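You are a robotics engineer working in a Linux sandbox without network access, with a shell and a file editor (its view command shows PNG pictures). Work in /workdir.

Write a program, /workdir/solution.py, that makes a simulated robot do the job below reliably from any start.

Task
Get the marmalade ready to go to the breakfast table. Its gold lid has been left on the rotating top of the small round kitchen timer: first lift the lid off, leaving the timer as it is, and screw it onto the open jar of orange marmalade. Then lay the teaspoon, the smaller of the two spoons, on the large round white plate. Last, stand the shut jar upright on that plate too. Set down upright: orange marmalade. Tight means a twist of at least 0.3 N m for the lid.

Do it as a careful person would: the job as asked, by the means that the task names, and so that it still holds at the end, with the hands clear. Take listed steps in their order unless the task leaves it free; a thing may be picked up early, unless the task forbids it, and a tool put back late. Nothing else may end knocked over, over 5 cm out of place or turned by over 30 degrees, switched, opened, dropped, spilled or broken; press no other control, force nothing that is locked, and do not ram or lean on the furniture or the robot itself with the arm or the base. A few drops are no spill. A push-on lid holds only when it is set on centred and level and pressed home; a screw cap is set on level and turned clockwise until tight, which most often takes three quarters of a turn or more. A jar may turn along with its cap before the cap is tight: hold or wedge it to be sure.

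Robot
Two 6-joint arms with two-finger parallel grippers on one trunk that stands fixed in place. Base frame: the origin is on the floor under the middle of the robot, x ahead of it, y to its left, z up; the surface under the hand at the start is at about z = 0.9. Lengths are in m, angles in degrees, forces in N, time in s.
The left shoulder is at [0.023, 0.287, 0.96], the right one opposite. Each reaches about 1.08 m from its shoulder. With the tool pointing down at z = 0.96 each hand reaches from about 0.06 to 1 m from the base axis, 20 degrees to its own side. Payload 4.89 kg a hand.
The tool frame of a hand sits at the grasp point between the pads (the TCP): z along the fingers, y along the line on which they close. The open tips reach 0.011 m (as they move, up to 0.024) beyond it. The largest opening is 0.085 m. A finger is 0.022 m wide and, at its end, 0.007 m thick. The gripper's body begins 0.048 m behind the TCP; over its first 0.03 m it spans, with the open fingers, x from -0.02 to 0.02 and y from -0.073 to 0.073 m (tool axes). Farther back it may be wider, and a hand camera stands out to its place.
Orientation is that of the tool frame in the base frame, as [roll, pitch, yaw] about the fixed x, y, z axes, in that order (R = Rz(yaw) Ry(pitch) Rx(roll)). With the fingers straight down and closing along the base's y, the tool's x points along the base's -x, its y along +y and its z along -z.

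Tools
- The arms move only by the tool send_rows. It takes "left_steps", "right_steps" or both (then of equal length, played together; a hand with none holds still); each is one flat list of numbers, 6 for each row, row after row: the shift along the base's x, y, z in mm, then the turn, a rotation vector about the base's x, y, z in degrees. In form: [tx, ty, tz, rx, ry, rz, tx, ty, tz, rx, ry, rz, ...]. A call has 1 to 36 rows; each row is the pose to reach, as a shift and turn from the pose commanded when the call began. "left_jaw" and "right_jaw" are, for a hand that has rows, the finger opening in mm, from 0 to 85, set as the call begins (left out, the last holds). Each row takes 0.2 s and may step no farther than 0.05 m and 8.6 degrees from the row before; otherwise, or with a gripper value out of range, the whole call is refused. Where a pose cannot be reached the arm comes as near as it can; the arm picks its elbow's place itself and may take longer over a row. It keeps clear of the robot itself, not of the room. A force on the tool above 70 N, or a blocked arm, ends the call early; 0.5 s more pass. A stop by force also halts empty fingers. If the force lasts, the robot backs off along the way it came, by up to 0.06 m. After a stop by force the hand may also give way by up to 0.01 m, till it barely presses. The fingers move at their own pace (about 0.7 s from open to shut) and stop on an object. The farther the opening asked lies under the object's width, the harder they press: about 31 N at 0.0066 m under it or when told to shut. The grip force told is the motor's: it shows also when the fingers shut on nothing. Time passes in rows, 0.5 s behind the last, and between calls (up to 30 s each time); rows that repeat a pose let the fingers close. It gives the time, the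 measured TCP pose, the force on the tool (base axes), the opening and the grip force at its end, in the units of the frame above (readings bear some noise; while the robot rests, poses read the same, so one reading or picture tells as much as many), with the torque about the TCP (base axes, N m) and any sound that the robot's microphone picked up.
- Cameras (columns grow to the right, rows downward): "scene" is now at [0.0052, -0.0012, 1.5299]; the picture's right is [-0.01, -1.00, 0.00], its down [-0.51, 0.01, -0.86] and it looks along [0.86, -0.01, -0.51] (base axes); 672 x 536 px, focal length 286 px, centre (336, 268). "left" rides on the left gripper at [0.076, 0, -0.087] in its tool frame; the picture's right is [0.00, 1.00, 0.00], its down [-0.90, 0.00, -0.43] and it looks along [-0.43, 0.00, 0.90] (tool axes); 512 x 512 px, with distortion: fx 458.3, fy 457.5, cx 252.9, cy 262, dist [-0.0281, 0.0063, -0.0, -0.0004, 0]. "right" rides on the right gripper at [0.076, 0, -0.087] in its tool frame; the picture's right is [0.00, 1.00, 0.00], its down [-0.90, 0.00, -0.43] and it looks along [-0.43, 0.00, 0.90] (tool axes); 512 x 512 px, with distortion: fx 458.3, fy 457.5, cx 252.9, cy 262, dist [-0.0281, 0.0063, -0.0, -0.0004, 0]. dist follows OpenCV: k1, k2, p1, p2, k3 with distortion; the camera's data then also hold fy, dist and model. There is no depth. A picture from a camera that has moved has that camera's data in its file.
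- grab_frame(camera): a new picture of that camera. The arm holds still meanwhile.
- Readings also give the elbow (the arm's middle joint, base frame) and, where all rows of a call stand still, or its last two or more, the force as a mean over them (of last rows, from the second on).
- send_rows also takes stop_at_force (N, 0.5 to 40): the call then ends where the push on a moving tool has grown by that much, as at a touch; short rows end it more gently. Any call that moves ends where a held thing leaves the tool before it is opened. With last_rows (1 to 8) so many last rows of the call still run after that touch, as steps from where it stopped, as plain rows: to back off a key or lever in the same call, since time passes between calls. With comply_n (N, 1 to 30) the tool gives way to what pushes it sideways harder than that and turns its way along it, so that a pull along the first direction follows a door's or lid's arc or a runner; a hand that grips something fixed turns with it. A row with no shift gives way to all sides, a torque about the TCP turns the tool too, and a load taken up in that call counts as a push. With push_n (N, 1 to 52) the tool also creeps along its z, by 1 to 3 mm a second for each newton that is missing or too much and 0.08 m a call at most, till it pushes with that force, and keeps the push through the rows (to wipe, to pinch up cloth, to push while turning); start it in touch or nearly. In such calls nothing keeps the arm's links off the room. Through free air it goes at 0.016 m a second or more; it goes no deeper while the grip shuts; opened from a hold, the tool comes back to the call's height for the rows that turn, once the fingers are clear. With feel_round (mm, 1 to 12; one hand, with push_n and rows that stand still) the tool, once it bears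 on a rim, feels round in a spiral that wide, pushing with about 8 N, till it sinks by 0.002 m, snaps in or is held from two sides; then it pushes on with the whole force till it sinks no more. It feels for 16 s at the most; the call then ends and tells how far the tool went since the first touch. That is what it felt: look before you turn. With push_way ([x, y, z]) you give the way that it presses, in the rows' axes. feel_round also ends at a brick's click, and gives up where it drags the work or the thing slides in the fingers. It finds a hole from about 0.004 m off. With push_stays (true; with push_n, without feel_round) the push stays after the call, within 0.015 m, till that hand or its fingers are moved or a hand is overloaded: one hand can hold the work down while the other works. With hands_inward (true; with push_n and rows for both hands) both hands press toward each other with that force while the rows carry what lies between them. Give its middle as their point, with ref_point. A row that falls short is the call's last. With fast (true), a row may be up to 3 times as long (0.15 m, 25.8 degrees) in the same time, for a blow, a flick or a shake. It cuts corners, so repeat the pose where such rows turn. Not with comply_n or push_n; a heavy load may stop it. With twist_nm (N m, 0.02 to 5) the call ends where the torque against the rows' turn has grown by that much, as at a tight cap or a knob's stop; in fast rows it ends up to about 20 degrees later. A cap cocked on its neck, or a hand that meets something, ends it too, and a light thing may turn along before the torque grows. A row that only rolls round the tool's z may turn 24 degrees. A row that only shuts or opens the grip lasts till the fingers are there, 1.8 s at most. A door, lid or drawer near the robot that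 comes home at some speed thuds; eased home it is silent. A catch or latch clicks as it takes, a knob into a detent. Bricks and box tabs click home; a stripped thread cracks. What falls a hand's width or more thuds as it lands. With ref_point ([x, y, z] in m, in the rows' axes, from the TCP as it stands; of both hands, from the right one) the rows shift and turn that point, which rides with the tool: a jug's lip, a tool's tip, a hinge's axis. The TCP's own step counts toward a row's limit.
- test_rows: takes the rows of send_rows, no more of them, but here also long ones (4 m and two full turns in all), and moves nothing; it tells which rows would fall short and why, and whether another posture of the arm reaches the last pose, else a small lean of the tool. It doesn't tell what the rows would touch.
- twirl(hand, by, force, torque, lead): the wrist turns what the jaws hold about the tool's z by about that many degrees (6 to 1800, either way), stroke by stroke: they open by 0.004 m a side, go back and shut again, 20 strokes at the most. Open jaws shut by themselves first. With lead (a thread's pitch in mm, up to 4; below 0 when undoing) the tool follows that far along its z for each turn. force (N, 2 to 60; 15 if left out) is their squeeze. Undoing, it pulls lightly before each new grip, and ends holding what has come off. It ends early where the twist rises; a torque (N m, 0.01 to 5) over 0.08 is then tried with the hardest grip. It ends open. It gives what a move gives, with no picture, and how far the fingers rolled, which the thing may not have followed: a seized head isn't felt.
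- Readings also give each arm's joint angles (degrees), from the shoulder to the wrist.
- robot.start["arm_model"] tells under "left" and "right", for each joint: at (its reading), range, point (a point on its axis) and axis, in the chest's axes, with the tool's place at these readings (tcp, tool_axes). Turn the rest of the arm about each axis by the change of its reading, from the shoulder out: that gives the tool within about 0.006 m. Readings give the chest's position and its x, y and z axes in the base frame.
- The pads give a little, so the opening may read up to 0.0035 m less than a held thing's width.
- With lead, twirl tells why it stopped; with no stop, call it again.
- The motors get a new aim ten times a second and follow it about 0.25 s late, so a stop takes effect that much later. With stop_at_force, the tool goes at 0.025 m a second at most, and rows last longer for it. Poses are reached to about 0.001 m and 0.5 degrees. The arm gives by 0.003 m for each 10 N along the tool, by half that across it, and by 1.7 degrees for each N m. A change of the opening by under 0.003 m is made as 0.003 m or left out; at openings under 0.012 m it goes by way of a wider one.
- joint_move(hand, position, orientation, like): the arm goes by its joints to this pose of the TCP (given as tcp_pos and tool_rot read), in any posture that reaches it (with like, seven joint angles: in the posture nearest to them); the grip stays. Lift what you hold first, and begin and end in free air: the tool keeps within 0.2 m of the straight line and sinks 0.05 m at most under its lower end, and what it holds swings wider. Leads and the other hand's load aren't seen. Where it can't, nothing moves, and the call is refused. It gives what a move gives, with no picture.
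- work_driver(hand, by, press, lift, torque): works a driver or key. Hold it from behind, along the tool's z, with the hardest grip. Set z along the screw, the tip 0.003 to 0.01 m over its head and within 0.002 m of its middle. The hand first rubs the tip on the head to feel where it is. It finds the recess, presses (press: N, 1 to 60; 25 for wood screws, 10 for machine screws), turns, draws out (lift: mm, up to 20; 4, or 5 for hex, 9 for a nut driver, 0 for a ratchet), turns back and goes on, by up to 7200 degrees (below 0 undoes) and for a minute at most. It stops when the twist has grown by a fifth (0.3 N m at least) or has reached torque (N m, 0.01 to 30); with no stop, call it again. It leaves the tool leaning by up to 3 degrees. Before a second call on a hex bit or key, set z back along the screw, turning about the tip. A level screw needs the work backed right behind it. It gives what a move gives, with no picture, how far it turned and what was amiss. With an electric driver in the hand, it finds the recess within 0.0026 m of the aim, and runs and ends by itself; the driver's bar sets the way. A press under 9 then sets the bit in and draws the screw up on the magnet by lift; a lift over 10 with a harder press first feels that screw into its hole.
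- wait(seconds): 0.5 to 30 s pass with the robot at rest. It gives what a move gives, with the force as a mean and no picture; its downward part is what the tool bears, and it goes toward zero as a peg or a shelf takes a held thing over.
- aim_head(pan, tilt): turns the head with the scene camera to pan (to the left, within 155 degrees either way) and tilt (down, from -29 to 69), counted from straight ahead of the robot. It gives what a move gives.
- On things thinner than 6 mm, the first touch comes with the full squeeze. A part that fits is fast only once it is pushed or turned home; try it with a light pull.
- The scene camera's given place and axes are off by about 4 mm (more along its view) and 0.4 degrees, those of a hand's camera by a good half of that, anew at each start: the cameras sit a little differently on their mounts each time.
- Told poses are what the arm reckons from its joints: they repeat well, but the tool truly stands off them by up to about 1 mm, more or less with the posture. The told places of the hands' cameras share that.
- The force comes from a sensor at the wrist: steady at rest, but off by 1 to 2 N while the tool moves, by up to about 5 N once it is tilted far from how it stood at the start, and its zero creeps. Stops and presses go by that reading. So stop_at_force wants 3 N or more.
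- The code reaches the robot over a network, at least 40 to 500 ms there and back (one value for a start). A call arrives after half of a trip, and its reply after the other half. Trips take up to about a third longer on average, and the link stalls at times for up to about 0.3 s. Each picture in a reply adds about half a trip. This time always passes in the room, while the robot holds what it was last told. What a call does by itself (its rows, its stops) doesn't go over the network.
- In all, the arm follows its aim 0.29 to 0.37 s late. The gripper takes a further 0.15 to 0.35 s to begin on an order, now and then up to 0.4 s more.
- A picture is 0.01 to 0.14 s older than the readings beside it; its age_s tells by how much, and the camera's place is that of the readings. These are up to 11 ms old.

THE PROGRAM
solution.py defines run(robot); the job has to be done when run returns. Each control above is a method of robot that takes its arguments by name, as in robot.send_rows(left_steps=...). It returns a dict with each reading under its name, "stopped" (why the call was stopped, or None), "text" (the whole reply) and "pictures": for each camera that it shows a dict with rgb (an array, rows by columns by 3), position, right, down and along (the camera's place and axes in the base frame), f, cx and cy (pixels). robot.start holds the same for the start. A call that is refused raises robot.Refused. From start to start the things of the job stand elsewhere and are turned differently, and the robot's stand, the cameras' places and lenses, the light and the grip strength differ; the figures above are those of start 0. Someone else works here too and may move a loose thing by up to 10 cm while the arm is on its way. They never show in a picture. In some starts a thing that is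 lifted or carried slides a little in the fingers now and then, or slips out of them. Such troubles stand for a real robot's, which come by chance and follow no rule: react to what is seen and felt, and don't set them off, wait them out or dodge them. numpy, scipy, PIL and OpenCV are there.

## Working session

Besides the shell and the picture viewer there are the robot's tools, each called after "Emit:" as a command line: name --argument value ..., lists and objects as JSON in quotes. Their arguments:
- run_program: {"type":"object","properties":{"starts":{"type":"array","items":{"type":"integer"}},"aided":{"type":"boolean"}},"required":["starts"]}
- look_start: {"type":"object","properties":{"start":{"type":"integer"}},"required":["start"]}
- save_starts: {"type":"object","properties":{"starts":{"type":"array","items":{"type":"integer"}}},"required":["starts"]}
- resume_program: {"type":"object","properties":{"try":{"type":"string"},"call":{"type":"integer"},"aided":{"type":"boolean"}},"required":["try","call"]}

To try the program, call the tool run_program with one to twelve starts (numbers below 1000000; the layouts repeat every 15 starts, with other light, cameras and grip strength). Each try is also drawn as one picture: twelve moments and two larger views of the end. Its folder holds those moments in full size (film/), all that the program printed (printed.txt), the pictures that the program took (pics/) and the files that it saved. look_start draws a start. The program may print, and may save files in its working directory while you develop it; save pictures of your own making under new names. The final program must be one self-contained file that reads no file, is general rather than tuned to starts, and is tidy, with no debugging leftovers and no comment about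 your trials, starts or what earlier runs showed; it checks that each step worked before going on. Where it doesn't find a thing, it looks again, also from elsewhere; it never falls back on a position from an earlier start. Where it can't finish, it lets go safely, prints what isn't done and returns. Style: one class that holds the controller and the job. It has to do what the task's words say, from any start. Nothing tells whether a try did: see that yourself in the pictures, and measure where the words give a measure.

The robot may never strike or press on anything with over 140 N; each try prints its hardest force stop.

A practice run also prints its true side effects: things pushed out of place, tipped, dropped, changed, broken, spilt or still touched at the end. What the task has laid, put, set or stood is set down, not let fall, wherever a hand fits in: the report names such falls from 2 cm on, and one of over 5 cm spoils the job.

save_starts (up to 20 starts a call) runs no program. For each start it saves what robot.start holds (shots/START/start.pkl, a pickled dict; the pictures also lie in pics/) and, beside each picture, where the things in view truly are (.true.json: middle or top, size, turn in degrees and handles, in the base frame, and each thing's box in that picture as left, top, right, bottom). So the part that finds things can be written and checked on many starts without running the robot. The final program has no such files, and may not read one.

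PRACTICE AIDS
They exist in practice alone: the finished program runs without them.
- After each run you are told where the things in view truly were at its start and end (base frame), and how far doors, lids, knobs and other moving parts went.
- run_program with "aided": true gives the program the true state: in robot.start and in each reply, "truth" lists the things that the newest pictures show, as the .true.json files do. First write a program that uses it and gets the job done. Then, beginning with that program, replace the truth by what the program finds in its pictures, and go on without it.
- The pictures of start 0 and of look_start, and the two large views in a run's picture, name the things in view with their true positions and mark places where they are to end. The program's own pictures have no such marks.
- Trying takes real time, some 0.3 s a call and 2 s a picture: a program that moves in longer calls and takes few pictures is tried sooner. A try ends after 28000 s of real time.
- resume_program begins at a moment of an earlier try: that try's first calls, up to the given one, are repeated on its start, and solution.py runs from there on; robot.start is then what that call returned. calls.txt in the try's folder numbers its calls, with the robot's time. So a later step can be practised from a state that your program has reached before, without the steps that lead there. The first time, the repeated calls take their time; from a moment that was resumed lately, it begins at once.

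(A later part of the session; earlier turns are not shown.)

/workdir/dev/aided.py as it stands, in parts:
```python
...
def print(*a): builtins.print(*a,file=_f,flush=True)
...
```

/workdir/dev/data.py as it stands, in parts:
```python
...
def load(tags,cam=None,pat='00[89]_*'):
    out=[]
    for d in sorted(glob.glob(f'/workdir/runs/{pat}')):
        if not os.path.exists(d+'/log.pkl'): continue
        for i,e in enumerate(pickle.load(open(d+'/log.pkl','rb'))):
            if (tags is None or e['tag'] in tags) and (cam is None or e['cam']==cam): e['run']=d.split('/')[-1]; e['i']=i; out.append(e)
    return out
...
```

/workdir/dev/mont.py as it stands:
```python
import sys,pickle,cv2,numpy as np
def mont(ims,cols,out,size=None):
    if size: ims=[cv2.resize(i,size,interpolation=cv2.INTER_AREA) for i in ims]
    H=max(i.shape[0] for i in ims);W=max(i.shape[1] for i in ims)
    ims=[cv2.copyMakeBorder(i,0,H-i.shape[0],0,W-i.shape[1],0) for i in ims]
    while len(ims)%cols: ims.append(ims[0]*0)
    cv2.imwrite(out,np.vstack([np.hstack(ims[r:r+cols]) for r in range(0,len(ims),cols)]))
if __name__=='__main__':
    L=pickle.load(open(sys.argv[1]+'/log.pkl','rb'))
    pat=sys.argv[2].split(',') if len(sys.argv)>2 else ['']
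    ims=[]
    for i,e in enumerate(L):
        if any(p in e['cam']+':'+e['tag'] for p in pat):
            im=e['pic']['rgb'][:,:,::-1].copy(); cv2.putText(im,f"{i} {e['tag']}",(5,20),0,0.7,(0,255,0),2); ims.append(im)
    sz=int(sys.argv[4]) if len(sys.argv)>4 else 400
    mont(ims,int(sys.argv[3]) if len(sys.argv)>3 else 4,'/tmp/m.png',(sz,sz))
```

```bash
cd /workdir; cat job.py
```

```text
"""Screw the lid onto the marmalade jar, then put the teaspoon and the jar on the plate."""
import cv2
import numpy as np
from scipy import ndimage
from scipy.spatial.transform import Rotation

# Lengths are in metres, angles in degrees.
COUNTER = 0.9
JAR_RADIUS, OPEN_HEIGHT, SHUT_HEIGHT = 0.036, 0.103, 0.1065
LID_RADIUS, LID_HEIGHT = 0.0304, 0.014
PLATE_RADIUS, PLATE_HEIGHT, WELL_RADIUS, WELL_FLOOR = 0.134, 0.025, 0.073, 0.006
SPOON_LENGTH, SPOON_LEVEL = 0.14, COUNTER + 0.009
TIGHT = 0.5  # N m, well over the twist that is asked for

ARM_BASE = {"left": np.array([0.06, 0.42]), "right": np.array([0.06, -0.42])}
HAND_CAMERA = np.array([0.076, 0.0, -0.087])
SIGHT = np.array([-0.31, 0.0, 0.95])  # a line of sight that passes clear of the fingers
CLEAR = COUNTER + 0.16  # a hand at this height passes over the things of the job
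SWEEP = [np.array([x, y]) for y in (0.0, -0.22, 0.22, -0.42, 0.42) for x in (0.55, 0.77)]
TRIES = 10
UP = np.array([0.0, 0.0, 1.0])


# ---------------------------------------------------------------- geometry

def unit(angle):
    return np.stack([np.cos(np.radians(angle)), np.sin(np.radians(angle))], -1)


def bearing(vector):
    return float(np.degrees(np.arctan2(vector[1], vector[0])))


def wrap(angle):
    return (angle + 180) % 360 - 180


def apart(a, b):
    """The level distance between two points."""
    return float(np.linalg.norm(a[:2] - b[:2]))


def at(xy, z):
    xy = np.asarray(xy, float)
    return np.concatenate([xy, np.full(xy.shape[:-1] + (1,), z)], -1)


def grid(span, step):
    ticks = np.arange(-round(span / step), round(span / step) + 1) * step
    return np.stack(np.meshgrid(ticks, ticks, indexing="ij"), -1)


def nearest_on(start, end, point):
    """The point of a segment that is nearest to the given one."""
    way = end - start
    return start + way * np.clip((point - start) @ way / (way @ way + 1e-12), 0, 1)


def route(start, end, obstacle, berth):
    """Level waypoints from start to end that give an obstacle a berth."""
    gap = nearest_on(start, end, obstacle) - obstacle
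    if np.linalg.norm(gap) >= min(berth, apart(start, obstacle), apart(end, obstacle)) - 0.002:
        return [end]
    return [obstacle + 1.2 * berth * unit(bearing(gap)), end]


def turn(vector):
    return Rotation.from_rotvec(vector, degrees=True).as_matrix()


def downward(yaw, lean=0.0, toward=0.0):
    """The tool pointing down, turned by yaw, with its fingers leaning toward a bearing."""
    return turn(lean * at(unit(toward - 90), 0)) @ turn(yaw * UP) @ np.diag([-1.0, 1.0, -1.0])


def arm_pan(hand, position, rotation):
    """The bearing of the plane in which the arm bends at this pose."""
    wrist = (position - 0.242 * rotation[:, 2])[:2] - ARM_BASE[hand]
    offset = np.degrees(np.arcsin(min(0.133 / np.linalg.norm(wrist), 1)))
    return bearing(wrist) + np.sign(ARM_BASE[hand][1]) * offset


def reaches(hand, position, rotation):
    outward = at(unit(arm_pan(hand, position, rotation)), 0)
    link = np.cross(rotation[:, 2], np.cross(UP, outward))
    wrist = position - 0.242 * rotation[:, 2] - 0.1 * link / np.linalg.norm(link)
    span = wrist - at(ARM_BASE[hand], 0.96)
    return np.hypot(span @ outward, span[2]) < 0.8


def steepest_pose(hand, point, yaw, offset=(0.0, 0.0, 0.0)):
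    """The least leaning pose within reach that has the point at this offset in the tool frame."""
    for lean in range(0, 46, 2):
        rotation = downward(yaw, lean, bearing(point[:2] - ARM_BASE[hand]))
        position = point - rotation @ offset
        if reaches(hand, position, rotation):
            break
    return position, rotation


# ---------------------------------------------------------------- pictures

def sample(pic, image, points):
    """The image's values where the picture shows these points; NaN outside of it."""
    axes = np.float32([pic["right"], pic["down"], pic["along"]])
    x, y, depth = np.moveaxis(np.float32(points - pic["position"]) @ axes.T, -1, 0)
    x, y = x / np.maximum(depth, 1e-3), y / np.maximum(depth, 1e-3)
    k1, k2, p1, p2, k3 = np.float32(pic.get("dist", np.zeros(5)))
    r = np.minimum(x * x + y * y, 2)
    column = pic["cx"] + pic["f"] * (x * k + 2 * p1 * x * y + p2 * (r + 2 * x * x))
    row = pic["cy"] + pic.get("fy", pic["f"]) * (y * k + 2 * p2 * x * y + p1 * (r + 2 * y * y))
    return cv2.remap(image, np.float32(column), np.float32(row), cv2.INTER_LINEAR, borderValue=np.nan)


def on_level(pic, point, z):
    """Where the line of sight through a point meets a level."""
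    ray = point - pic["position"]
    return pic["position"] + ray * (z - pic["position"][2]) / ray[2]


def blur(image, sigma=0.8):
    return cv2.GaussianBlur(np.float32(image), (0, 0), sigma)


def goldness(pic):
    r, g, b = cv2.split(blur(pic["rgb"]))
    return np.clip(np.minimum(g - b, 2.2 * g - 1.1 * r - 0.6 * b) / (r + g + b + 40), -0.08, 0.16)


def orangeness(pic):
    r, g, b = cv2.split(blur(pic["rgb"]))
    return np.minimum(1.2 * (g - b), r - g) / (r + g + b + 40)


def whiteness(pic):
    return np.log(blur(pic["rgb"]).min(2) + 15)


def peaks(scores, spacing, count):
    tops = np.argwhere(scores == ndimage.maximum_filter(scores, spacing))
    return [tuple(top) for top in tops[np.argsort(-scores[tuple(tops.T)])[:count]]]


def find_discs(pic, image, radius, z, middle=(0.7, 0.0), span=0.5, count=3):
    """The level discs that stand out most in the image, best first."""
    step = min(radius / 8, 0.005)
    places = middle + grid(span + 1.5 * radius, step)
    flat = np.nan_to_num(sample(pic, image - np.median(image), at(places, z)))
    ring = np.linalg.norm(grid(1.45 * radius, step), axis=-1) / radius
    disc, around = ring < 0.95, (ring > 1.1) & (ring < 1.45)
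    scores = cv2.filter2D(flat, -1, np.float32(disc / disc.sum() - around / around.sum()))
    scores[np.abs(places - middle).max(-1) > span] = -np.inf
    return [places[top] for top in peaks(scores, 13, count)]


def fit_arcs(pic, arcs, guess, span, fine=0.0002, depth=0.008):
    """Fit level arcs round a common axis, from coarse to fine; gives the centre and a score.

    An arc is (image, radius, height over the centre, first angle, last angle). The image is
    higher inside the arc than outside, and angle 0 points away from the camera.
    """
    centre, step, depths = guess, span / 12, 3
    while True:
        step = max(step, fine)
        ray = centre - pic["position"]
        shifts = np.unique(np.linspace(-depth, depth, depths))[:, None] * ray / ray[2]
        tries = (centre + at(grid(span, step), 0).reshape(-1, 1, 3) + shifts).reshape(-1, 1, 3)
        gap = max(step, 1.4 * (ray @ ray) / abs(ray[2]) / pic["f"])
        steps = []
        for image, radius, height, first, last in arcs:
            ways = unit(bearing(ray) + np.arange(first, last + 1, 4))
            inside = sample(pic, image, tries + at((radius - gap) * ways, height))
            outside = sample(pic, image, tries + at((radius + gap) * ways, height))
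            steps.append(np.nan_to_num(np.tanh(inside - outside)))
        scores = np.hstack(steps).mean(1)
        centre = tries[scores.argmax(), 0]
        if step <= fine:
            return centre, float(scores.max())
        span, step, depth, depths = 2.5 * step, step / 2.5, 0.7 * depth, 9


def fit_mouth(pic, guess):
    """The middle of the open jar's mouth near the guess, or None."""
    rgb = blur(pic["rgb"])
    red, log = np.log(rgb[..., 0] + 15) / 0.6, np.log(rgb + 20)
    edges = np.sqrt((cv2.Sobel(log, -1, 1, 0) ** 2 + cv2.Sobel(log, -1, 0, 1) ** 2).sum(2))
    edges = np.minimum(blur(edges, 1.0), 1.2) / 0.6
    arcs = [(red, 0.0247, -0.0005, 112, 248), (red, 0.0247, -0.0205, -60, 60),
            (edges, 0.0275, -0.001, -76, 76)]
    centre, score = fit_arcs(pic, arcs, guess, 0.018)
    return centre if score > 0.35 else None


def fit_lid(pic, guess, levels=None):
    """The middle of the lid's top near the guess, or None. Levels are other heights to try."""
    gold = goldness(pic) / 0.1
    arcs = [(gold, LID_RADIUS - 0.0009, -0.002, -92, 92), (gold, LID_RADIUS, -LID_HEIGHT, 116, 244)]
    guesses = [guess] if levels is None else [on_level(pic, guess, z) for z in levels]
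    centre, score = max((fit_arcs(pic, arcs, g, 0.018) for g in guesses), key=lambda fit: fit[1])
    return centre if score > 0.28 else None


def spot_mouth(pic, near, span):
    place = find_discs(pic, orangeness(pic), JAR_RADIUS, COUNTER + 0.055, near, span)[0]
    top = fit_mouth(pic, at(place, COUNTER + OPEN_HEIGHT))
    return None if top is None else on_level(pic, top, COUNTER + OPEN_HEIGHT)


def spot_lid(pic, near, span):
    place = find_discs(pic, goldness(pic), LID_RADIUS, COUNTER + 0.07, near, span)[0]
    return fit_lid(pic, at(place, COUNTER + 0.07), COUNTER + np.arange(LID_HEIGHT, 0.135, 0.019))


def spot_plate(pic, near, span):
    white, level = whiteness(pic), COUNTER + PLATE_HEIGHT
    fits = [fit_arcs(pic, [(white / 0.4, PLATE_RADIUS, 0, 0, 359)], at(place, level), 0.05, 0.0008, 0)
            for place in [near] + find_discs(pic, white, PLATE_RADIUS, level, near, span)]
    centre, score = max(fits, key=lambda fit: fit[1])
    return centre[:2] if score > 0.28 else None


def spoon_masks(step, scale, slack):
    """A spoon with its bowl toward the last row, cut into parts that each have their surroundings.

    Gives (is it handle, part, surroundings) for each part, and a mask that compares the two sides.
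    """
    cut = round(0.062 * scale / step)
    u, v = np.moveaxis(grid(0.088 * scale, step)[:, cut:-cut], -1, 0) / scale
    bowl = (np.hypot((u - 0.046) / 0.023, v / 0.0145) - 1) * 0.017
    handle = np.maximum(abs(v) - np.interp(u, [-0.068, 0.02], [0.0042, 0.0025]), abs(u + 0.02) - 0.048)
    gap = np.minimum(bowl, handle) - slack
    inside, around = np.clip(0.5 - gap / slack, 0, 1), (gap > slack) & (gap < slack + 0.007)
    parts = [(True, inside * (u < -0.048), (u < -0.07 - 2 * slack) & (abs(v) < 0.006)),
             (False, inside * (u > 0.05), around & (u > 0.069))]
    for side in (v > 0, v < 0):
        parts.append((False, inside * (side & (u > 0.024)), around & side & (u > 0.024)))
        for middle in (-0.053, -0.023, 0.007):
            zone = abs(u - middle) < 0.015
            parts.append((True, inside * zone, around & side & zone))
    parts = [(kind, np.float32(a / a.sum()), np.float32(b / b.sum())) for kind, a, b in parts]
    return parts, np.float32(2 * around * np.sign(v) / around.sum())


def match_spoon(pic, middle, span, step, headings, scale=1.0):
    """Matches (score, middle, heading of the bowl) of the teaspoon's shape, best first.

    Every part of a shiny spoon shows edges, with a plain surface of one shade on both sides.
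    """
    pixel = np.linalg.norm(at(middle, SPOON_LEVEL) - pic["position"]) / pic["f"]
    image = blur(np.log(pic["rgb"].mean(2) + 20), max(0.7, 0.4 * step / pixel))
    parts, lopsided = spoon_masks(step, scale, max(0.0015, step, pixel))
    counts = 2 * (np.array(lopsided.shape) + 2 * round(span / step))
    ticks = [(np.arange(count) - (count - 1) / 2) * step / 2 for count in counts]
    offsets = np.stack(np.meshgrid(*ticks, indexing="ij"), -1)

    def mean(field, mask):
        halved = cv2.resize(np.float32(field), None, fx=0.5, fy=0.5, interpolation=cv2.INTER_AREA)
        return cv2.matchTemplate(halved, mask, cv2.TM_CCORR)

    matches = []
    for heading in headings:
        axes = unit(np.array([heading, heading + 90]))
        flat = sample(pic, image, at(middle + offsets @ axes, SPOON_LEVEL))
        along, across = (np.nan_to_num(np.minimum(abs(slope) * 4 * max(pixel, 0.001) / step, 0.35), nan=0.17)
                         for slope in np.gradient(flat))
        any_edge, long_edge = np.hypot(along, across), np.maximum(across - along / 2, 0)
        ratios = np.sort([np.log((mean(long_edge if handle else any_edge, part) + 0.03)
                                 / (mean(across if handle else any_edge, around) + 0.03))
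                          for handle, part, around in parts], 0)
        uneven = abs(mean(np.nan_to_num(flat, nan=image.mean()), lopsided))
        scores = (ratios.mean(0) + ratios[:2].mean(0) - uneven) / 2
        matches += [(float(scores[top]), middle + grid(span, step)[top] @ axes, float(heading))
                    for top in peaks(scores, 15, 2)]
    return sorted(matches, key=lambda match: -match[0])


def find_spoons(pic, middle, span, count=3):
    """Matches of the teaspoon, best first, without those that a larger spoon explains better."""
    tried, found = [], []
    for _, place, heading in match_spoon(pic, middle, span, 0.003, range(0, 360, 5)):
        if len(tried) < count and all(apart(place, other) > 0.05 for other in tried):
            tried.append(place)
            small = match_spoon(pic, place, 0.008, 0.0012, heading + np.arange(-4, 5))[0]
            large = match_spoon(pic, place, 0.03, 0.0016, heading + np.arange(-4, 5, 2), 1.35)[0]
            if small[0] > max(large[0], 0.6):
                found.append(small)
    return sorted(found, key=lambda match: -match[0])


def spot_spoon(pic, near, span):
    """The teaspoon's middle and the heading of its bowl, as (x, y, heading), or None."""
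    found = find_spoons(pic, near, span)
    return np.append(*found[0][1:]) if found else None


def spoon_ends(spoon):
    half = SPOON_LENGTH / 2 * unit(spoon[2])
    return spoon[:2] - half, spoon[:2] + half


# ---------------------------------------------------------------- the controller and the job

class MarmaladeJob:
    def __init__(self, robot):
        self.robot = robot
        self.now = dict(robot.start)
        self.aim = {hand: self.pose(hand) for hand in ARM_BASE}
        self.camera_shift = {hand: np.zeros(3) for hand in ARM_BASE}
        self.held = {}  # hand: (thing, least width of a good grip, opening that lets it go)
        self.last_seen = {}
        self.timer = self.mouth = self.plate = self.plate_from_head = self.spoon = self.jar = None
        self.lid_turn = 0.0

    def run(self):
        steps = [("the lid is not screwed onto the jar", self.shut_jar),
                 ("the teaspoon is not on the plate", self.lay_spoon),
                 ("the jar is not standing on the plate", self.stand_jar)]
        try:
            self.now.update(self.robot.aim_head(pan=0, tilt=42))
            while steps:
                steps[0][1]()
                steps.pop(0)
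            print("Done: the jar is shut tight and stands on the plate beside the teaspoon.")
        except (RuntimeError, self.robot.Refused) as trouble:
            print(f"Not done: {'; '.join(text for text, _ in steps)} ({trouble}).")
        for hand in ARM_BASE:
            self.let_go(hand)
        for hand in ARM_BASE:
            self.park(hand)

    # Moving

    def pose(self, hand):
        angles = self.now[f"{hand}_tool_rot"]
        return np.array(self.now[f"{hand}_tcp_pos"]), Rotation.from_euler("xyz", angles, degrees=True).as_matrix()
< truncated lines 337-472 >
...bda pic: [])
            if seen is None or apart(seen, self.plate) < 0.03:
                break
        self.plate_from_head = seen

    def plate_shift(self):
        """How far the plate has gone since it was last checked, as the head sees it past the arm."""
        before = self.plate_from_head
        seen = None if before is None else spot_plate(self.snap("scene"), before, 0.14)
        if seen is None or apart(seen, before) < 0.005:
            return np.zeros(2)
        self.plate_from_head, self.plate = seen, self.plate + seen - before
        return seen - before

    def pinpoint(self, fit, top, calibrate=False):
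        """Measure a round top from three sides; None if the views disagree.

        The views give its height as well or, where that is known, the camera's offset on its mount.
        """
        terms, marks = [], []
        for yaw in (-90, 0, 90):
            height = max(0.075, CLEAR - 0.015 - top[2])
            self.move("left", *steepest_pose("left", top, yaw, [0, 0, height]), jaw=85)
            pic = self.snap("left")
            found = fit(pic, top)
            if found is None:
                return None
            ray = found - pic["position"]
            terms.append(np.c_[np.eye(2), -(self.pose("left")[1][:2, :2] if calibrate else ray[:2] / ray[2])])
            marks.append(on_level(pic, found, top[2])[:2])
        terms, marks = np.vstack(terms), np.hstack(marks)
        x, y, *rest = solution = np.linalg.lstsq(terms, marks, rcond=None)[0]
        if abs(terms @ solution - marks).max() > 0.002:
            return None
        if not calibrate:
            return np.array([x, y, top[2] + rest[0]])
        if np.linalg.norm(rest) > 0.01:
            return None
        self.camera_shift["left"][:2] += rest
        return np.array([x, y, top[2]])

    def still_there(self, fit, top, tolerance=0.004):
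        """Whether the left hand's camera sees a round top where it was."""
        pic = self.snap("left")
        found = fit(pic, top)
        return found is not None and apart(on_level(pic, found, top[2]), top) < tolerance

    # The lid

    def shut_jar(self):
        self.persist(self.hold_jar, "right", "the jar could not be held")
        self.persist(lambda: self.set_lid_on() and self.tighten_lid(), "left", "the lid would not go on")
        self.let_go("left")
        self.release("right")
        self.let_go("right")

    def hold_jar(self):
        """Take the open jar low on its body with the right hand, while the left camera watches."""
        mouth = self.search("left", "jar", spot_mouth,
                            lambda pic: find_discs(pic, orangeness(pic), JAR_RADIUS, COUNTER + 0.06))
        mouth = self.pinpoint(fit_mouth, mouth, calibrate=True)
        if mouth is None:
            return False
        self.move("left", *steepest_pose("left", mouth, 0, [0, 0, 0.09]))
        # The hand comes in square to the plane of its arm, which keeps the forearm off the counter.
        grip, heading = at(mouth[:2], COUNTER + 0.038), 90.0
        for _ in range(8):
            rotation = downward(heading - 180, 77, heading)
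            heading += (arm_pan("right", grip, rotation) + 91 - heading) / 2
        grip -= 0.001 * rotation[:, 2]
        before = grip - 0.075 * rotation[:, 2]
        self.move("right", at(before[:2], CLEAR), rotation, jaw=85)
        if self.creep("right", before) or not self.still_there(fit_mouth, mouth):
            return False
        if self.creep("right", grip) or not self.still_there(fit_mouth, mouth):
            return False
        if not self.grip("right", "jar", 0.067, 0.076):
            return False
        self.mouth = self.pinpoint(fit_mouth, mouth)
        if self.mouth is None:
            return False
        self.mouth[2] = COUNTER + OPEN_HEIGHT
        return True

    def set_lid_on(self):
        """Lift the lid straight off whatever it lies on, and leave it loose on the jar's neck."""
        lid = self.pinpoint(fit_lid, self.find_lid("lid"))
        if lid is None:
            return False
        if self.timer is None:
            self.timer = lid[:2]
        grip = lid + 0.009 * UP  # the fingertips end above the lid's lower edge, clear of the timer
        self.move("left", grip + 0.03 * UP, downward(90), jaw=76)
        if self.creep("left", grip, force=4) or not self.still_there(fit_lid, lid):
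            return False
        if not self.grip("left", "lid", 0.056, 0.065):
            return False
        above = self.mouth + 0.036 * UP
        if self.creep("left", at(grip[:2], above[2]), force=8):
            self.release("left")
            return apart(lid, self.mouth) < 0.003  # the thread holds it already
        if self.move("left", above, step=0.015) or not self.holds("left"):
            return False
        seated = self.mouth[2] + 0.016
        self.lower("left", seated - 0.008, 5)
        if self.holds("left") and self.pose("left")[0][2] > seated + 0.004:
            self.send("left", [np.zeros(6)] * 2, push_n=8, feel_round=5)
        self.release("left")
        self.let_go("left")
        lid = self.pinpoint(fit_lid, self.mouth + 0.0065 * UP)
        return lid is not None and apart(lid, self.mouth) < 0.003 and lid[2] < self.mouth[2] + 0.0105

    def tighten_lid(self):
        """Turn the lid clockwise under a light push, in strokes as long as the wrist allows."""
        for _ in range(3):
            self.move("left", at(self.mouth[:2], CLEAR), downward(0), jaw=76)
            self.roll(168 - self.now["left_joint angles"][6])
            if self.creep("left", self.mouth + 0.015 * UP):
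                return False
            zero = self.now["left_moment"][2]
            if not self.grip("left", "lid", 0.056, 0.065):
                return False
            twist = 0.0
            while twist < TIGHT and self.now["left_joint angles"][6] > -158 and self.holds("left"):
                angle = 15 if twist < 0.15 else 4
                if self.roll(-angle, push_n=6):
                    break
                self.lid_turn += angle
                twist = self.now["left_moment"][2] - zero
            cocked = twist >= TIGHT and self.lid_turn < 90
            if cocked:
                self.roll(self.lid_turn)
                self.lid_turn = 0.0
            self.release("left")
            if twist >= TIGHT:
                return not cocked
            self.let_go("left")
        return False

    def roll(self, angle, **options):
        """Turn the left hand about the vertical."""
        shares = np.linspace(0, 1, 2 + int(abs(angle) / 8))[1:]
        return self.send("left", [np.append(np.zeros(3), angle * share * UP) for share in shares], **options)

    # The teaspoon

    def lay_spoon(self):
        self.persist(self.spoon_step, "right", "the teaspoon could not be laid down")

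    def spoon_step(self):
        """Check whether the teaspoon lies well on the plate; if not, take it there."""
        self.find_plate("right")
        self.spoon = self.search("right", "teaspoon", spot_spoon,
                                 lambda pic: [match[1] for match in find_spoons(pic, np.array([0.68, 0.0]), 0.36, 5)])
        if self.spoon_on_plate() and self.jar_spot()[1] > 0.005:
            return True
        if self.pick_spoon():
            self.carry_spoon()
        return False

    def spoon_on_plate(self):
        return all(apart(end, self.plate) < PLATE_RADIUS - 0.02 for end in spoon_ends(self.spoon))

    def spoon_grips(self):
        """The point on the handle to pinch, and the hand's yaws that keep it clear of the jar."""
        point = self.spoon[:2] - 0.008 * unit(self.spoon[2])
        yaws = []
        for yaw in sorted((wrap(self.spoon[2]), wrap(self.spoon[2] + 180)), key=abs):
            x, y, _ = at(self.last_seen["jar"] - point, 0) @ downward(yaw)
            room = np.hypot(max(abs(x - 0.03) - 0.075, 0), max(abs(y) - 0.067, 0))
            if room > JAR_RADIUS + 0.004 and yaw > -140:
                yaws.append(yaw)
        return point, yaws

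    def pick_spoon(self):
        point, yaws = self.spoon_grips()
        if not yaws:
            self.move_jar_aside(point)
            return False
        hover = steepest_pose("right", at(point, SPOON_LEVEL), yaws[0], [0, 0, CLEAR - SPOON_LEVEL])
        if self.creep("right", *hover, force=6):
            return False
        spoon = spot_spoon(self.snap("right"), self.spoon[:2], 0.02)
        if spoon is None:
            return False
        self.spoon = spoon
        point, yaws = self.spoon_grips()
        if not yaws:
            return False
        position, rotation = steepest_pose("right", at(point, CLEAR), yaws[0])
        self.move("right", position, rotation, jaw=30)
        if not self.creep("right", at(point, COUNTER + 0.036), force=4):
            self.lower("right", COUNTER + 0.014, 4)
        self.move("right", self.aim["right"][0] + 0.0015 * UP)
        if match_spoon(self.snap("right"), spoon[:2], 0.012, 0.0012, spoon[2] + np.arange(-8, 9, 2))[0][0] < 0.05:
            return False
        return self.grip("right", "teaspoon", 0.003, 0.013)

    def carry_spoon(self):
        """Carry the teaspoon low, and lay it along the side of the plate's well."""
        start, rotation = self.aim["right"]
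        yaw, height = bearing(rotation[:, 1]) - 90, COUNTER + 0.066
        side = bearing(ARM_BASE["right"] - self.plate) + 20
        new_yaw = min((wrap(side + 90), wrap(side - 90)), key=lambda y: abs(y - wrap(yaw)) + 360 * (abs(y) > 145))
        offset = 0.046 * unit(side) + (start[:2] - self.spoon[:2]) @ unit(yaw) * unit(new_yaw)
        if self.move("right", at(start[:2], height), step=0.015):
            return
        for point in route(start[:2], self.plate + offset, self.last_seen["jar"], 0.12)[:-1]:
            if not self.holds("right") or self.creep("right", at(point, height), force=6):
                return
        self.set_on_plate("right", offset, lambda point: steepest_pose("right", at(point, height), new_yaw), 3)

    def set_on_plate(self, hand, offset, pose_over, force):
        """Carry the load over its place on the plate and set it down, following the plate if it is moved."""
        for _ in range(TRIES):
            if not self.holds(hand) or self.creep(hand, *pose_over(self.plate + offset), force=6):
                return
            if self.plate_shift().any():
                continue
            over = self.aim[hand][0]
            if not self.holds(hand) or not self.lower(hand, over[2] - 0.045, force) or not self.plate_shift().any():
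                self.release(hand)
                return
            self.move(hand, over, step=0.01)

    # The jar

    def stand_jar(self):
        self.persist(self.jar_step, "left", "the jar could not be stood on the plate")
        self.park("left")
        self.spoon = self.search("right", "teaspoon", spot_spoon, lambda pic: [])
        if not self.spoon_on_plate():
            raise RuntimeError("the teaspoon has left the plate")

    def jar_spot(self):
        """The jar's place in the plate's well, from its middle, and the room to spare there."""
        ends = spoon_ends(self.spoon)
        def room(offset):
            from_spoon = apart(nearest_on(*ends, self.plate + offset), self.plate + offset) - 0.015
            return min(from_spoon, WELL_RADIUS + 0.006 - np.linalg.norm(offset)) - JAR_RADIUS
        offset = max(grid(0.036, 0.002).reshape(-1, 2), key=room)
        return offset, room(offset)

    def find_jar(self):
        """Find the shut jar's top; its height is exact where the jar stands on the counter or in the well."""
        self.park("right")
        top = self.find_lid("jar")
        level = COUNTER + SHUT_HEIGHT + (WELL_FLOOR if apart(top, self.plate) < WELL_RADIUS else 0)
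        return on_level(self.now["pictures"]["left"], top, level) if abs(top[2] - level) < 0.02 else top

    def jar_step(self):
        """Check whether the jar stands in the plate's well; if not, take it there."""
        self.find_plate("left")
        top = self.find_jar()
        if apart(top, self.plate) < WELL_RADIUS - JAR_RADIUS + 0.008:
            return True
        self.spoon = self.search("left", "teaspoon", spot_spoon, lambda pic: [self.plate])
        if not self.spoon_on_plate():
            raise RuntimeError("the teaspoon has left the plate")
        offset = self.jar_spot()[0]
        way = route(top[:2], self.plate + offset, self.timer, 0.085)
        heading = bearing(way[-1] - top[:2])
        if not self.pick_jar(top, heading, PLATE_HEIGHT + 0.009):
            return False
        height = self.aim["left"][0][2]
        if all(self.holds("left") and not self.creep("left", at(point, height), force=6) for point in way[:-1]):
            self.set_on_plate("left", offset, lambda point: self.jar_pose(at(point, height), heading), 7)
        return False

    @staticmethod
    def jar_pose(position, heading):
        """The left hand leans far, for reach, and faces the way that it carries if it can.

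        With the fingers at both sides of that way, a jar that slips is left standing behind.
        """
        outward = bearing(position[:2] - ARM_BASE["left"])
        for share in np.linspace(1, 0, 6):
            yaw = outward + share * np.clip(wrap(heading - outward), -55, 55)
            if reaches("left", position, downward(yaw, 40, yaw)):
                break
        return position, downward(yaw, 40, yaw)

    def pick_jar(self, top, heading, lift):
        """Take the shut jar by its body, from above and behind, and lift it."""
        grip, rotation = self.jar_pose(top - 0.034 * UP, heading)
        grip = grip - 0.005 * at(rotation[:2, 2], 0)
        self.move("left", grip + 0.1 * UP, rotation, jaw=85)
        if not self.still_there(fit_lid, top, 0.008):
            return False
        self.creep("left", grip, force=4)
        if self.pose("left")[0][2] > grip[2] + 0.006:
            return False
        # The fingers are told to stop outside the lid's width, so that they cannot snatch at it.
        if not self.grip("left", "jar", 0.067, 0.076, jaw=65):
            return False
        return not self.move("left", self.aim["left"][0] + lift * UP, step=0.005) and self.holds("left")

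    def move_jar_aside(self, point):
        """Make room for the right hand at a point by standing the jar on a free spot near by."""
        top = self.find_jar()
        def merit(spot):
            passing = apart(nearest_on(top[:2], spot, self.timer), self.timer)
            rooms = apart(spot, point) - 0.125, passing - 0.085, apart(spot, self.plate) - 0.19, spot[0] - top[0] + 0.02
            return min(*rooms, 0.015) - 0.05 * apart(spot, top)
        spot = max(top[:2] + grid(0.12, 0.01).reshape(-1, 2), key=merit)
        if self.pick_jar(top, bearing(top[:2] - ARM_BASE["left"]), 0.012):
            self.creep("left", at(spot, self.aim["left"][0][2]), force=6)
        self.let_go("left")


def run(robot):
    MarmaladeJob(robot).run()
```

```bash
cd /workdir; sed -n 332,476p job.py
```

```text
    # Moving

    def pose(self, hand):
        angles = self.now[f"{hand}_tool_rot"]
        return np.array(self.now[f"{hand}_tcp_pos"]), Rotation.from_euler("xyz", angles, degrees=True).as_matrix()

    def send(self, hand, rows, jaw=None, **options):
        """Play rows; gives why they were stopped, or None."""
        if jaw is not None:
            options[f"{hand}_jaw"] = jaw
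        self.now.update(self.robot.send_rows(**{f"{hand}_steps": np.ravel(rows).tolist()}, **options))
        position, rotation = self.aim[hand]
        self.aim[hand] = position + rows[-1][:3] / 1000, turn(rows[-1][3:]) @ rotation
        if self.now["stopped"] or "push_n" in options:
            self.aim[hand] = self.pose(hand)
        return self.now["stopped"]

    def move(self, hand, position, rotation=None, jaw=None, step=0.03, **options):
        """Go straight to a pose, turning the way that the wrist's range allows; gives the stop, if any."""
        start, first = self.aim[hand]
        joints = self.now[f"{hand}_joint angles"]
        wound = np.sign(ARM_BASE[hand][1]) * (joints[6] - joints[0])
        yaw = wound + wrap(bearing(first[:, 1]) - 90 - wound)
        spin = 0.0 if rotation is None else wrap(bearing(rotation[:, 1]) - 90) - yaw
        tilt = turn(-yaw * UP) @ first
        swing = np.zeros(3)
        if rotation is not None:
            swing = Rotation.from_matrix(turn(-(yaw + spin) * UP) @ rotation @ tilt.T).as_rotvec(degrees=True)
        sweep = abs(spin) + np.linalg.norm(swing)
        count = int(np.ceil(max(1, np.linalg.norm(position - start) / step, sweep / 8)))
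        way = [(start + (position - start) * t, turn((yaw + spin * t) * UP) @ turn(swing * t) @ tilt)
               for t in np.minimum(np.arange(1, count + 3) / count, 1)]
        batch = 36 if sweep < 170 else 21
        for index in range(0, len(way), batch):
            here, facing = self.aim[hand]
            rows = [np.append(1000 * (p - here), Rotation.from_matrix(r @ facing.T).as_rotvec(degrees=True))
                    for p, r in way[index:index + batch]]
            if self.send(hand, rows, jaw, **options):
                break
        return self.now["stopped"]

    def creep(self, hand, position, rotation=None, force=5):
        """Move slowly, and stop at a touch."""
        return self.move(hand, position, rotation, step=0.005, stop_at_force=force)

    def lower(self, hand, z, force):
        """Go down gently, as far as this height at most; tells whether something was touched."""
        return bool(self.move(hand, at(self.aim[hand][0][:2], z), step=0.002, stop_at_force=force))

    def park(self, hand):
        position = np.array([0.42, 0.36 * np.sign(ARM_BASE[hand][1]), COUNTER + 0.25])
        if np.linalg.norm(position - self.aim[hand][0]) > 0.005:
            self.move(hand, position, downward(0), jaw=85)

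    def grip(self, hand, thing, least, most, jaw=0):
        """Shut the fingers; tells whether they found something between these widths."""
        self.held[hand] = thing, least, min(85, round(1000 * self.now[f"{hand}_grip_width"]))
        self.send(hand, [np.zeros(6)], jaw)
        return least < self.now[f"{hand}_grip_width"] < most

    def holds(self, hand):
        return hand in self.held and self.now[f"{hand}_grip_width"] > self.held[hand][1]

    def release(self, hand):
        thing, _, opening = self.held.pop(hand)
        self.last_seen[thing] = self.pose(hand)[0][:2]
        self.send(hand, [np.zeros(6)], opening)

    def let_go(self, hand):
        """Set down whatever the hand still holds, and draw the hand clear."""
        if self.holds(hand):
            self.lower(hand, COUNTER + 0.015, 7 if self.held[hand][0] == "jar" else 4)
        if hand in self.held:
            self.release(hand)
        position, rotation = self.aim[hand]
        if position[2] < CLEAR - 0.002:
            self.move(hand, position - 0.075 * rotation[:, 2], step=0.015)
        if self.aim[hand][0][2] < CLEAR - 0.002:
            self.move(hand, at(self.aim[hand][0][:2], CLEAR))

    def persist(self, step, hand, trouble):
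        """Repeat a step, which looks afresh each time, until it reports that its goal holds."""
        for _ in range(TRIES):
            if step():
                return
            self.let_go(hand)
        raise RuntimeError(trouble)

    # Looking

    def snap(self, camera):
        self.now.update(self.robot.grab_frame(camera=camera))
        pic = dict(self.now["pictures"][camera])
        pic["position"] = np.array(pic["position"], float)
        if camera in ARM_BASE:
            pic["position"] += self.pose(camera)[1] @ self.camera_shift[camera]
        return pic

    def overview(self):
        """A picture from the head, with the free hands out of the way."""
        for hand in ARM_BASE:
            if hand not in self.held:
                self.park(hand)
        return self.snap("scene")

    def look(self, hand, place):
        """A hand's picture of the counter round a place."""
        yaw = bearing(place - ARM_BASE[hand])
        self.move(hand, *steepest_pose(hand, at(place, COUNTER), yaw, HAND_CAMERA + 0.39 * SIGHT), jaw=85)
        return self.snap(hand)

    def search(self, hand, thing, spot, suggest):
        """Look where the thing was last, then where the head suggests, then all over the counter."""
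        def places():
            if thing in self.last_seen:
                yield self.last_seen[thing]
            for place in suggest(self.overview()):
                if 0.38 < place[0] < 1.0 and abs(place[1]) < 0.5:
                    yield place
            yield from SWEEP

        for place in places():
            found = spot(self.look(hand, place), place, 0.14)
            if found is not None and apart(found, place) > 0.06:  # make sure of it from straight ahead
                found = spot(self.look(hand, found[:2]), found[:2], 0.04)
            if found is not None:
                self.last_seen[thing] = found[:2]
                return found
        raise RuntimeError(f"the {thing} was not found")

    def find_lid(self, thing):
        return self.search("left", thing, spot_lid,
                           lambda pic: find_discs(pic, goldness(pic), LID_RADIUS, COUNTER + 0.08))

    def find_plate(self, hand):
        """Measure the plate with a hand's camera, and note where the head sees it at that time."""
        for _ in range(TRIES):
            seen = spot_plate(self.overview(), np.array([0.7, 0.0]), 0.4)
            if seen is not None:
                self.last_seen["plate"] = seen
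            self.plate = self.search(hand, "plate", spot_plate, lambda pic: [])
            if seen is None or apart(seen, self.plate) < 0.03:
                break
        self.plate_from_head = seen
```

```bash
cd /workdir; cat dev/harness.py; cat dev/build.sh
```

```text
# ======== dev harness ========
import pickle, sys, time, traceback, functools
_T = open('trace.txt', 'w')
def _p(*a): print(*a, file=_T, flush=True)
def _fmt(v):
    if isinstance(v, np.ndarray): return str(np.round(v, 4).tolist())
    if isinstance(v, dict): return 'pic'
    if isinstance(v, (tuple, list)): return '(' + ','.join(_fmt(x) for x in v) + ')'
    if isinstance(v, float): return f'{v:.4f}'
    return 'fn' if callable(v) else str(v)
_truth, _log, _depth = {}, [], [0]
class _Proxy:
    def __init__(s, r): s.r = r; s.start = r.start; s.Refused = r.Refused; s.note(r.start); s.n = 0; s.now = dict(r.start)
    def note(s, r):
        for x in r.get('truth') or []:
            if x['name'] in ('mug', 'dial') or 'drawer' in x['name'] or 'door' in x['name']: continue
            o = _truth.get(x['name'])
            if o and np.linalg.norm(np.subtract(o['centre'], x['centre'])) > 0.002 and x['name'] != 'dial': _p('      truth', x['name'], x['centre'], 'yaw', x.get('yaw'), 'tilt', x.get('tilt'))
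            elif not o and x['name'] in ('orange marmalade jar', 'teaspoon', 'dinner plate', 'lid', 'spoon', 'fork'): _p('      truth0', x['name'], x['centre'], x.get('yaw'))
            _truth[x['name']] = x
    def __getattr__(s, name):
        def call(**kw):
            r = getattr(s.r, name)(**kw); s.n += 1; s.note(r); s.now.update(r)
            if name == 'send_rows':
                h = 'left' if 'left_steps' in kw else 'right'
                ex = {k: v for k, v in kw.items() if not k.endswith('steps')}
                if r['stopped'] or 'short' in r['text'] or 'feel_round' in ex or ('push_n' in ex and r[h+'_moment'][2] > 0.15) or (ex and len(kw[h+'_steps']) == 6 and 'push_n' not in ex):
                    _p(f'    #{s.n} t{r["time"]} {h} {ex} tcp', r[h+'_tcp_pos'], 'w', r[h+'_grip_width'], 'F', r[h+'_contact_force'], 'Mz', r[h+'_moment'][2], 'STOP ' + r['stopped'].replace('the force on the tool changed by as much as was asked', 'TOUCH').split(';')[0] if r['stopped'] else '', [l for l in r['text'].split('\n') if 'short' in l or 'feel' in l or 'sound' in l.lower() or 'felt' in l] or '')
                elif 'sound' in r['text'].lower() or 'microphone' in r['text'].lower(): _p(f'    #{s.n}', [l for l in r['text'].split('\n') if 'sound' in l.lower() or 'microphone' in l.lower()])
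            if name == 'grab_frame':
                tag = '<'.join(f.name for f in traceback.extract_stack()[::-1] if f.name not in ('call', 'snap', 'inner', 'persist', 'run', '<lambda>', 'places'))
                tag = '<'.join(tag.split('<')[:3])
                _log.append(dict(tag=tag, n=s.n, cam=kw['camera'], pic=r['pictures'][kw['camera']], truth=dict(_truth), now={k: v for k, v in s.now.items() if k not in ('pictures', 'truth', 'arm_model', 'text')}))
            return r
        return call
def _wrap(owner, name, setter):
    f = owner[name] if isinstance(owner, dict) else getattr(owner, name)
    def inner(*a, **k):
        v = f(*a, **k); _p(f'#{_px[0].n} pic{len(_log)-1} {name}', '->', _fmt(v)); return v
    setter(name, inner)
_px = [None]
for _n in ('spot_mouth', 'spot_lid', 'spot_plate', 'spot_spoon', 'find_spoons'): _wrap(globals(), _n, globals().__setitem__)
for _n in ('pinpoint', 'still_there', 'hold_jar', 'set_lid_on', 'tighten_lid', 'spoon_step', 'pick_spoon', 'jar_step', 'pick_jar', 'find_jar', 'jar_spot', 'move_jar_aside', 'plate_shift'):
    _wrap(MarmaladeJob, _n, lambda n, f: setattr(MarmaladeJob, n, f))
_fa = fit_arcs
def fit_arcs(*a, **k):
    v = _fa(*a, **k); print(f'{v[1]:.2f}', end=' ', file=_T); return v
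def _main(robot): MarmaladeJob(robot).run()
def run(robot):
    _px[0] = _Proxy(robot)
    try: _main(_px[0])
    finally: pickle.dump(_log, open('log.pkl', 'wb'))
#!/bin/bash
cd /workdir
if [ "$1" = final ]; then cp job.py solution.py; else cat job.py dev/harness.py $2 > solution.py; fi
python3 -c "import ast;ast.parse(open('solution.py').read())"
```

```bash
cd /workdir; cat dev/data.py; python3 - <<'E'
import pickle,sys
sys.path.insert(0,'dev')
from data import mont
L=pickle.load(open('runs/011_start5/log.pkl','rb'))
mont([L[i]['pic']['rgb'] for i in (1,2,3,4)],2,'/tmp/m.png',512)
print({k:(v['centre'],v.get('size')) for k,v in L[1]['truth'].items()})
E
```

```text
import pickle,glob,numpy as np,cv2,sys,os
sys.path.insert(0,'/workdir/dev')
from mont import mont
def load(tags,cam=None,pat='00[89]_*'):
    out=[]
    for d in sorted(glob.glob(f'/workdir/runs/{pat}')):
        if not os.path.exists(d+'/log.pkl'): continue
        for i,e in enumerate(pickle.load(open(d+'/log.pkl','rb'))):
            if (tags is None or e['tag'] in tags) and (cam is None or e['cam']==cam): e['run']=d.split('/')[-1]; e['i']=i; out.append(e)
    return out
def project(pic, pts):
    d=np.asarray(pts,float)-pic['position']; z=np.maximum(d@pic['along'],1e-3); x=d@pic['right']/z; y=d@pic['down']/z
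    if 'dist' in pic:
        k1,k2,p1,p2,k3=pic['dist']; r=np.minimum(x*x+y*y,2); k=1+r*(k1+r*(k2+r*k3))
        x,y=x*k+2*p1*x*y+p2*(r+2*x*x),y*k+p1*(r+2*y*y)+2*p2*x*y
    return np.stack([pic['f']*x+pic['cx'],pic.get('fy',pic['f'])*y+pic['cy']],-1)Traceback (most recent call last):
  File "<stdin>", line 5, in <module>
  File "/workdir/dev/mont.py", line 3, in mont
    if size: ims=[cv2.resize(i,size,interpolation=cv2.INTER_AREA) for i in ims]
                  ~~~~~~~~~~^^^^^^^^^^^^^^^^^^^^^^^^^^^^^^^^^^^^^
cv2.error: OpenCV(4.12.0) :-1: error: (-5:Bad argument) in function 'resize'
> Overload resolution failed:
>  - Can't parse 'dsize'. Input argument doesn't provide sequence protocol
>  - Can't parse 'dsize'. Input argument doesn't provide sequence protocol
```

View /tmp/m.png

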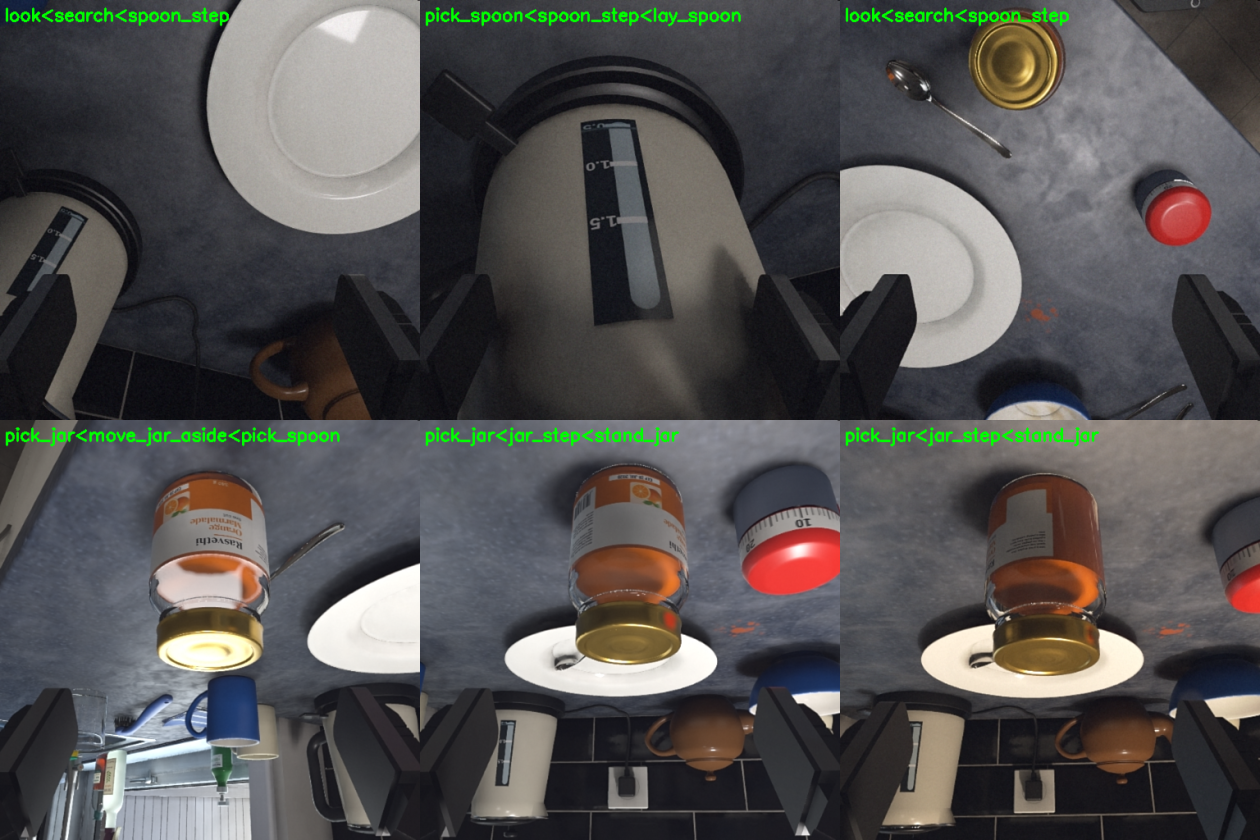

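```bash
cd /workdir; python3 - <<'E'
import pickle,sys
sys.path.insert(0,'dev')
from data import mont
L=pickle.load(open('runs/011_start5/log.pkl','rb'))
mont([L[i]['pic']['rgb'] for i in (1,2,3,4)],2,'/tmp/m.png',(512,512))
print({k:(v['centre'],v.get('size')) for k,v in L[1]['truth'].items()})
E
```

```text
{'orange marmalade jar': ([0.484, -0.084, 0.951], [0.072, 0.072, 0.103]), 'teaspoon': ([0.566, -0.103, 0.907], [0.14, 0.029, 0.014]), 'dinner plate': ([0.75, -0.04, 0.912], [0.27, 0.266, 0.025]), 'kitchen timer': ([0.493, 0.117, 0.917], [0.062, 0.062, 0.034]), 'lid': ([0.493, 0.117, 0.964], [0.061, 0.061, 0.014]), 'cereal bowl': ([0.815, 0.215, 0.934], [0.15, 0.148, 0.068]), 'spoon': ([0.755, 0.335, 0.909], [0.189, 0.039, 0.018]), 'fork': ([0.775, 0.425, 0.911], [0.195, 0.025, 0.022]), 'tumbler': ([0.6, -0.57, 0.946], [0.08, 0.078, 0.092]), 'milk pan': ([0.76, 0.62, 0.949], [0.288, 0.145, 0.098]), 'used juice glass': ([0.96, 0.39, 0.946], [0.08, 0.078, 0.092]), 'sugar bowl lid': ([1.075, 0.3, 0.976], [0.078, 0.078, 0.036]), 'teapot lid': ([1.031, 0.096, 1.029], [0.086, 0.086, 0.04]), 'sugar bowl': ([1.075, 0.3, 0.932], [0.089, 0.089, 0.065])}
```

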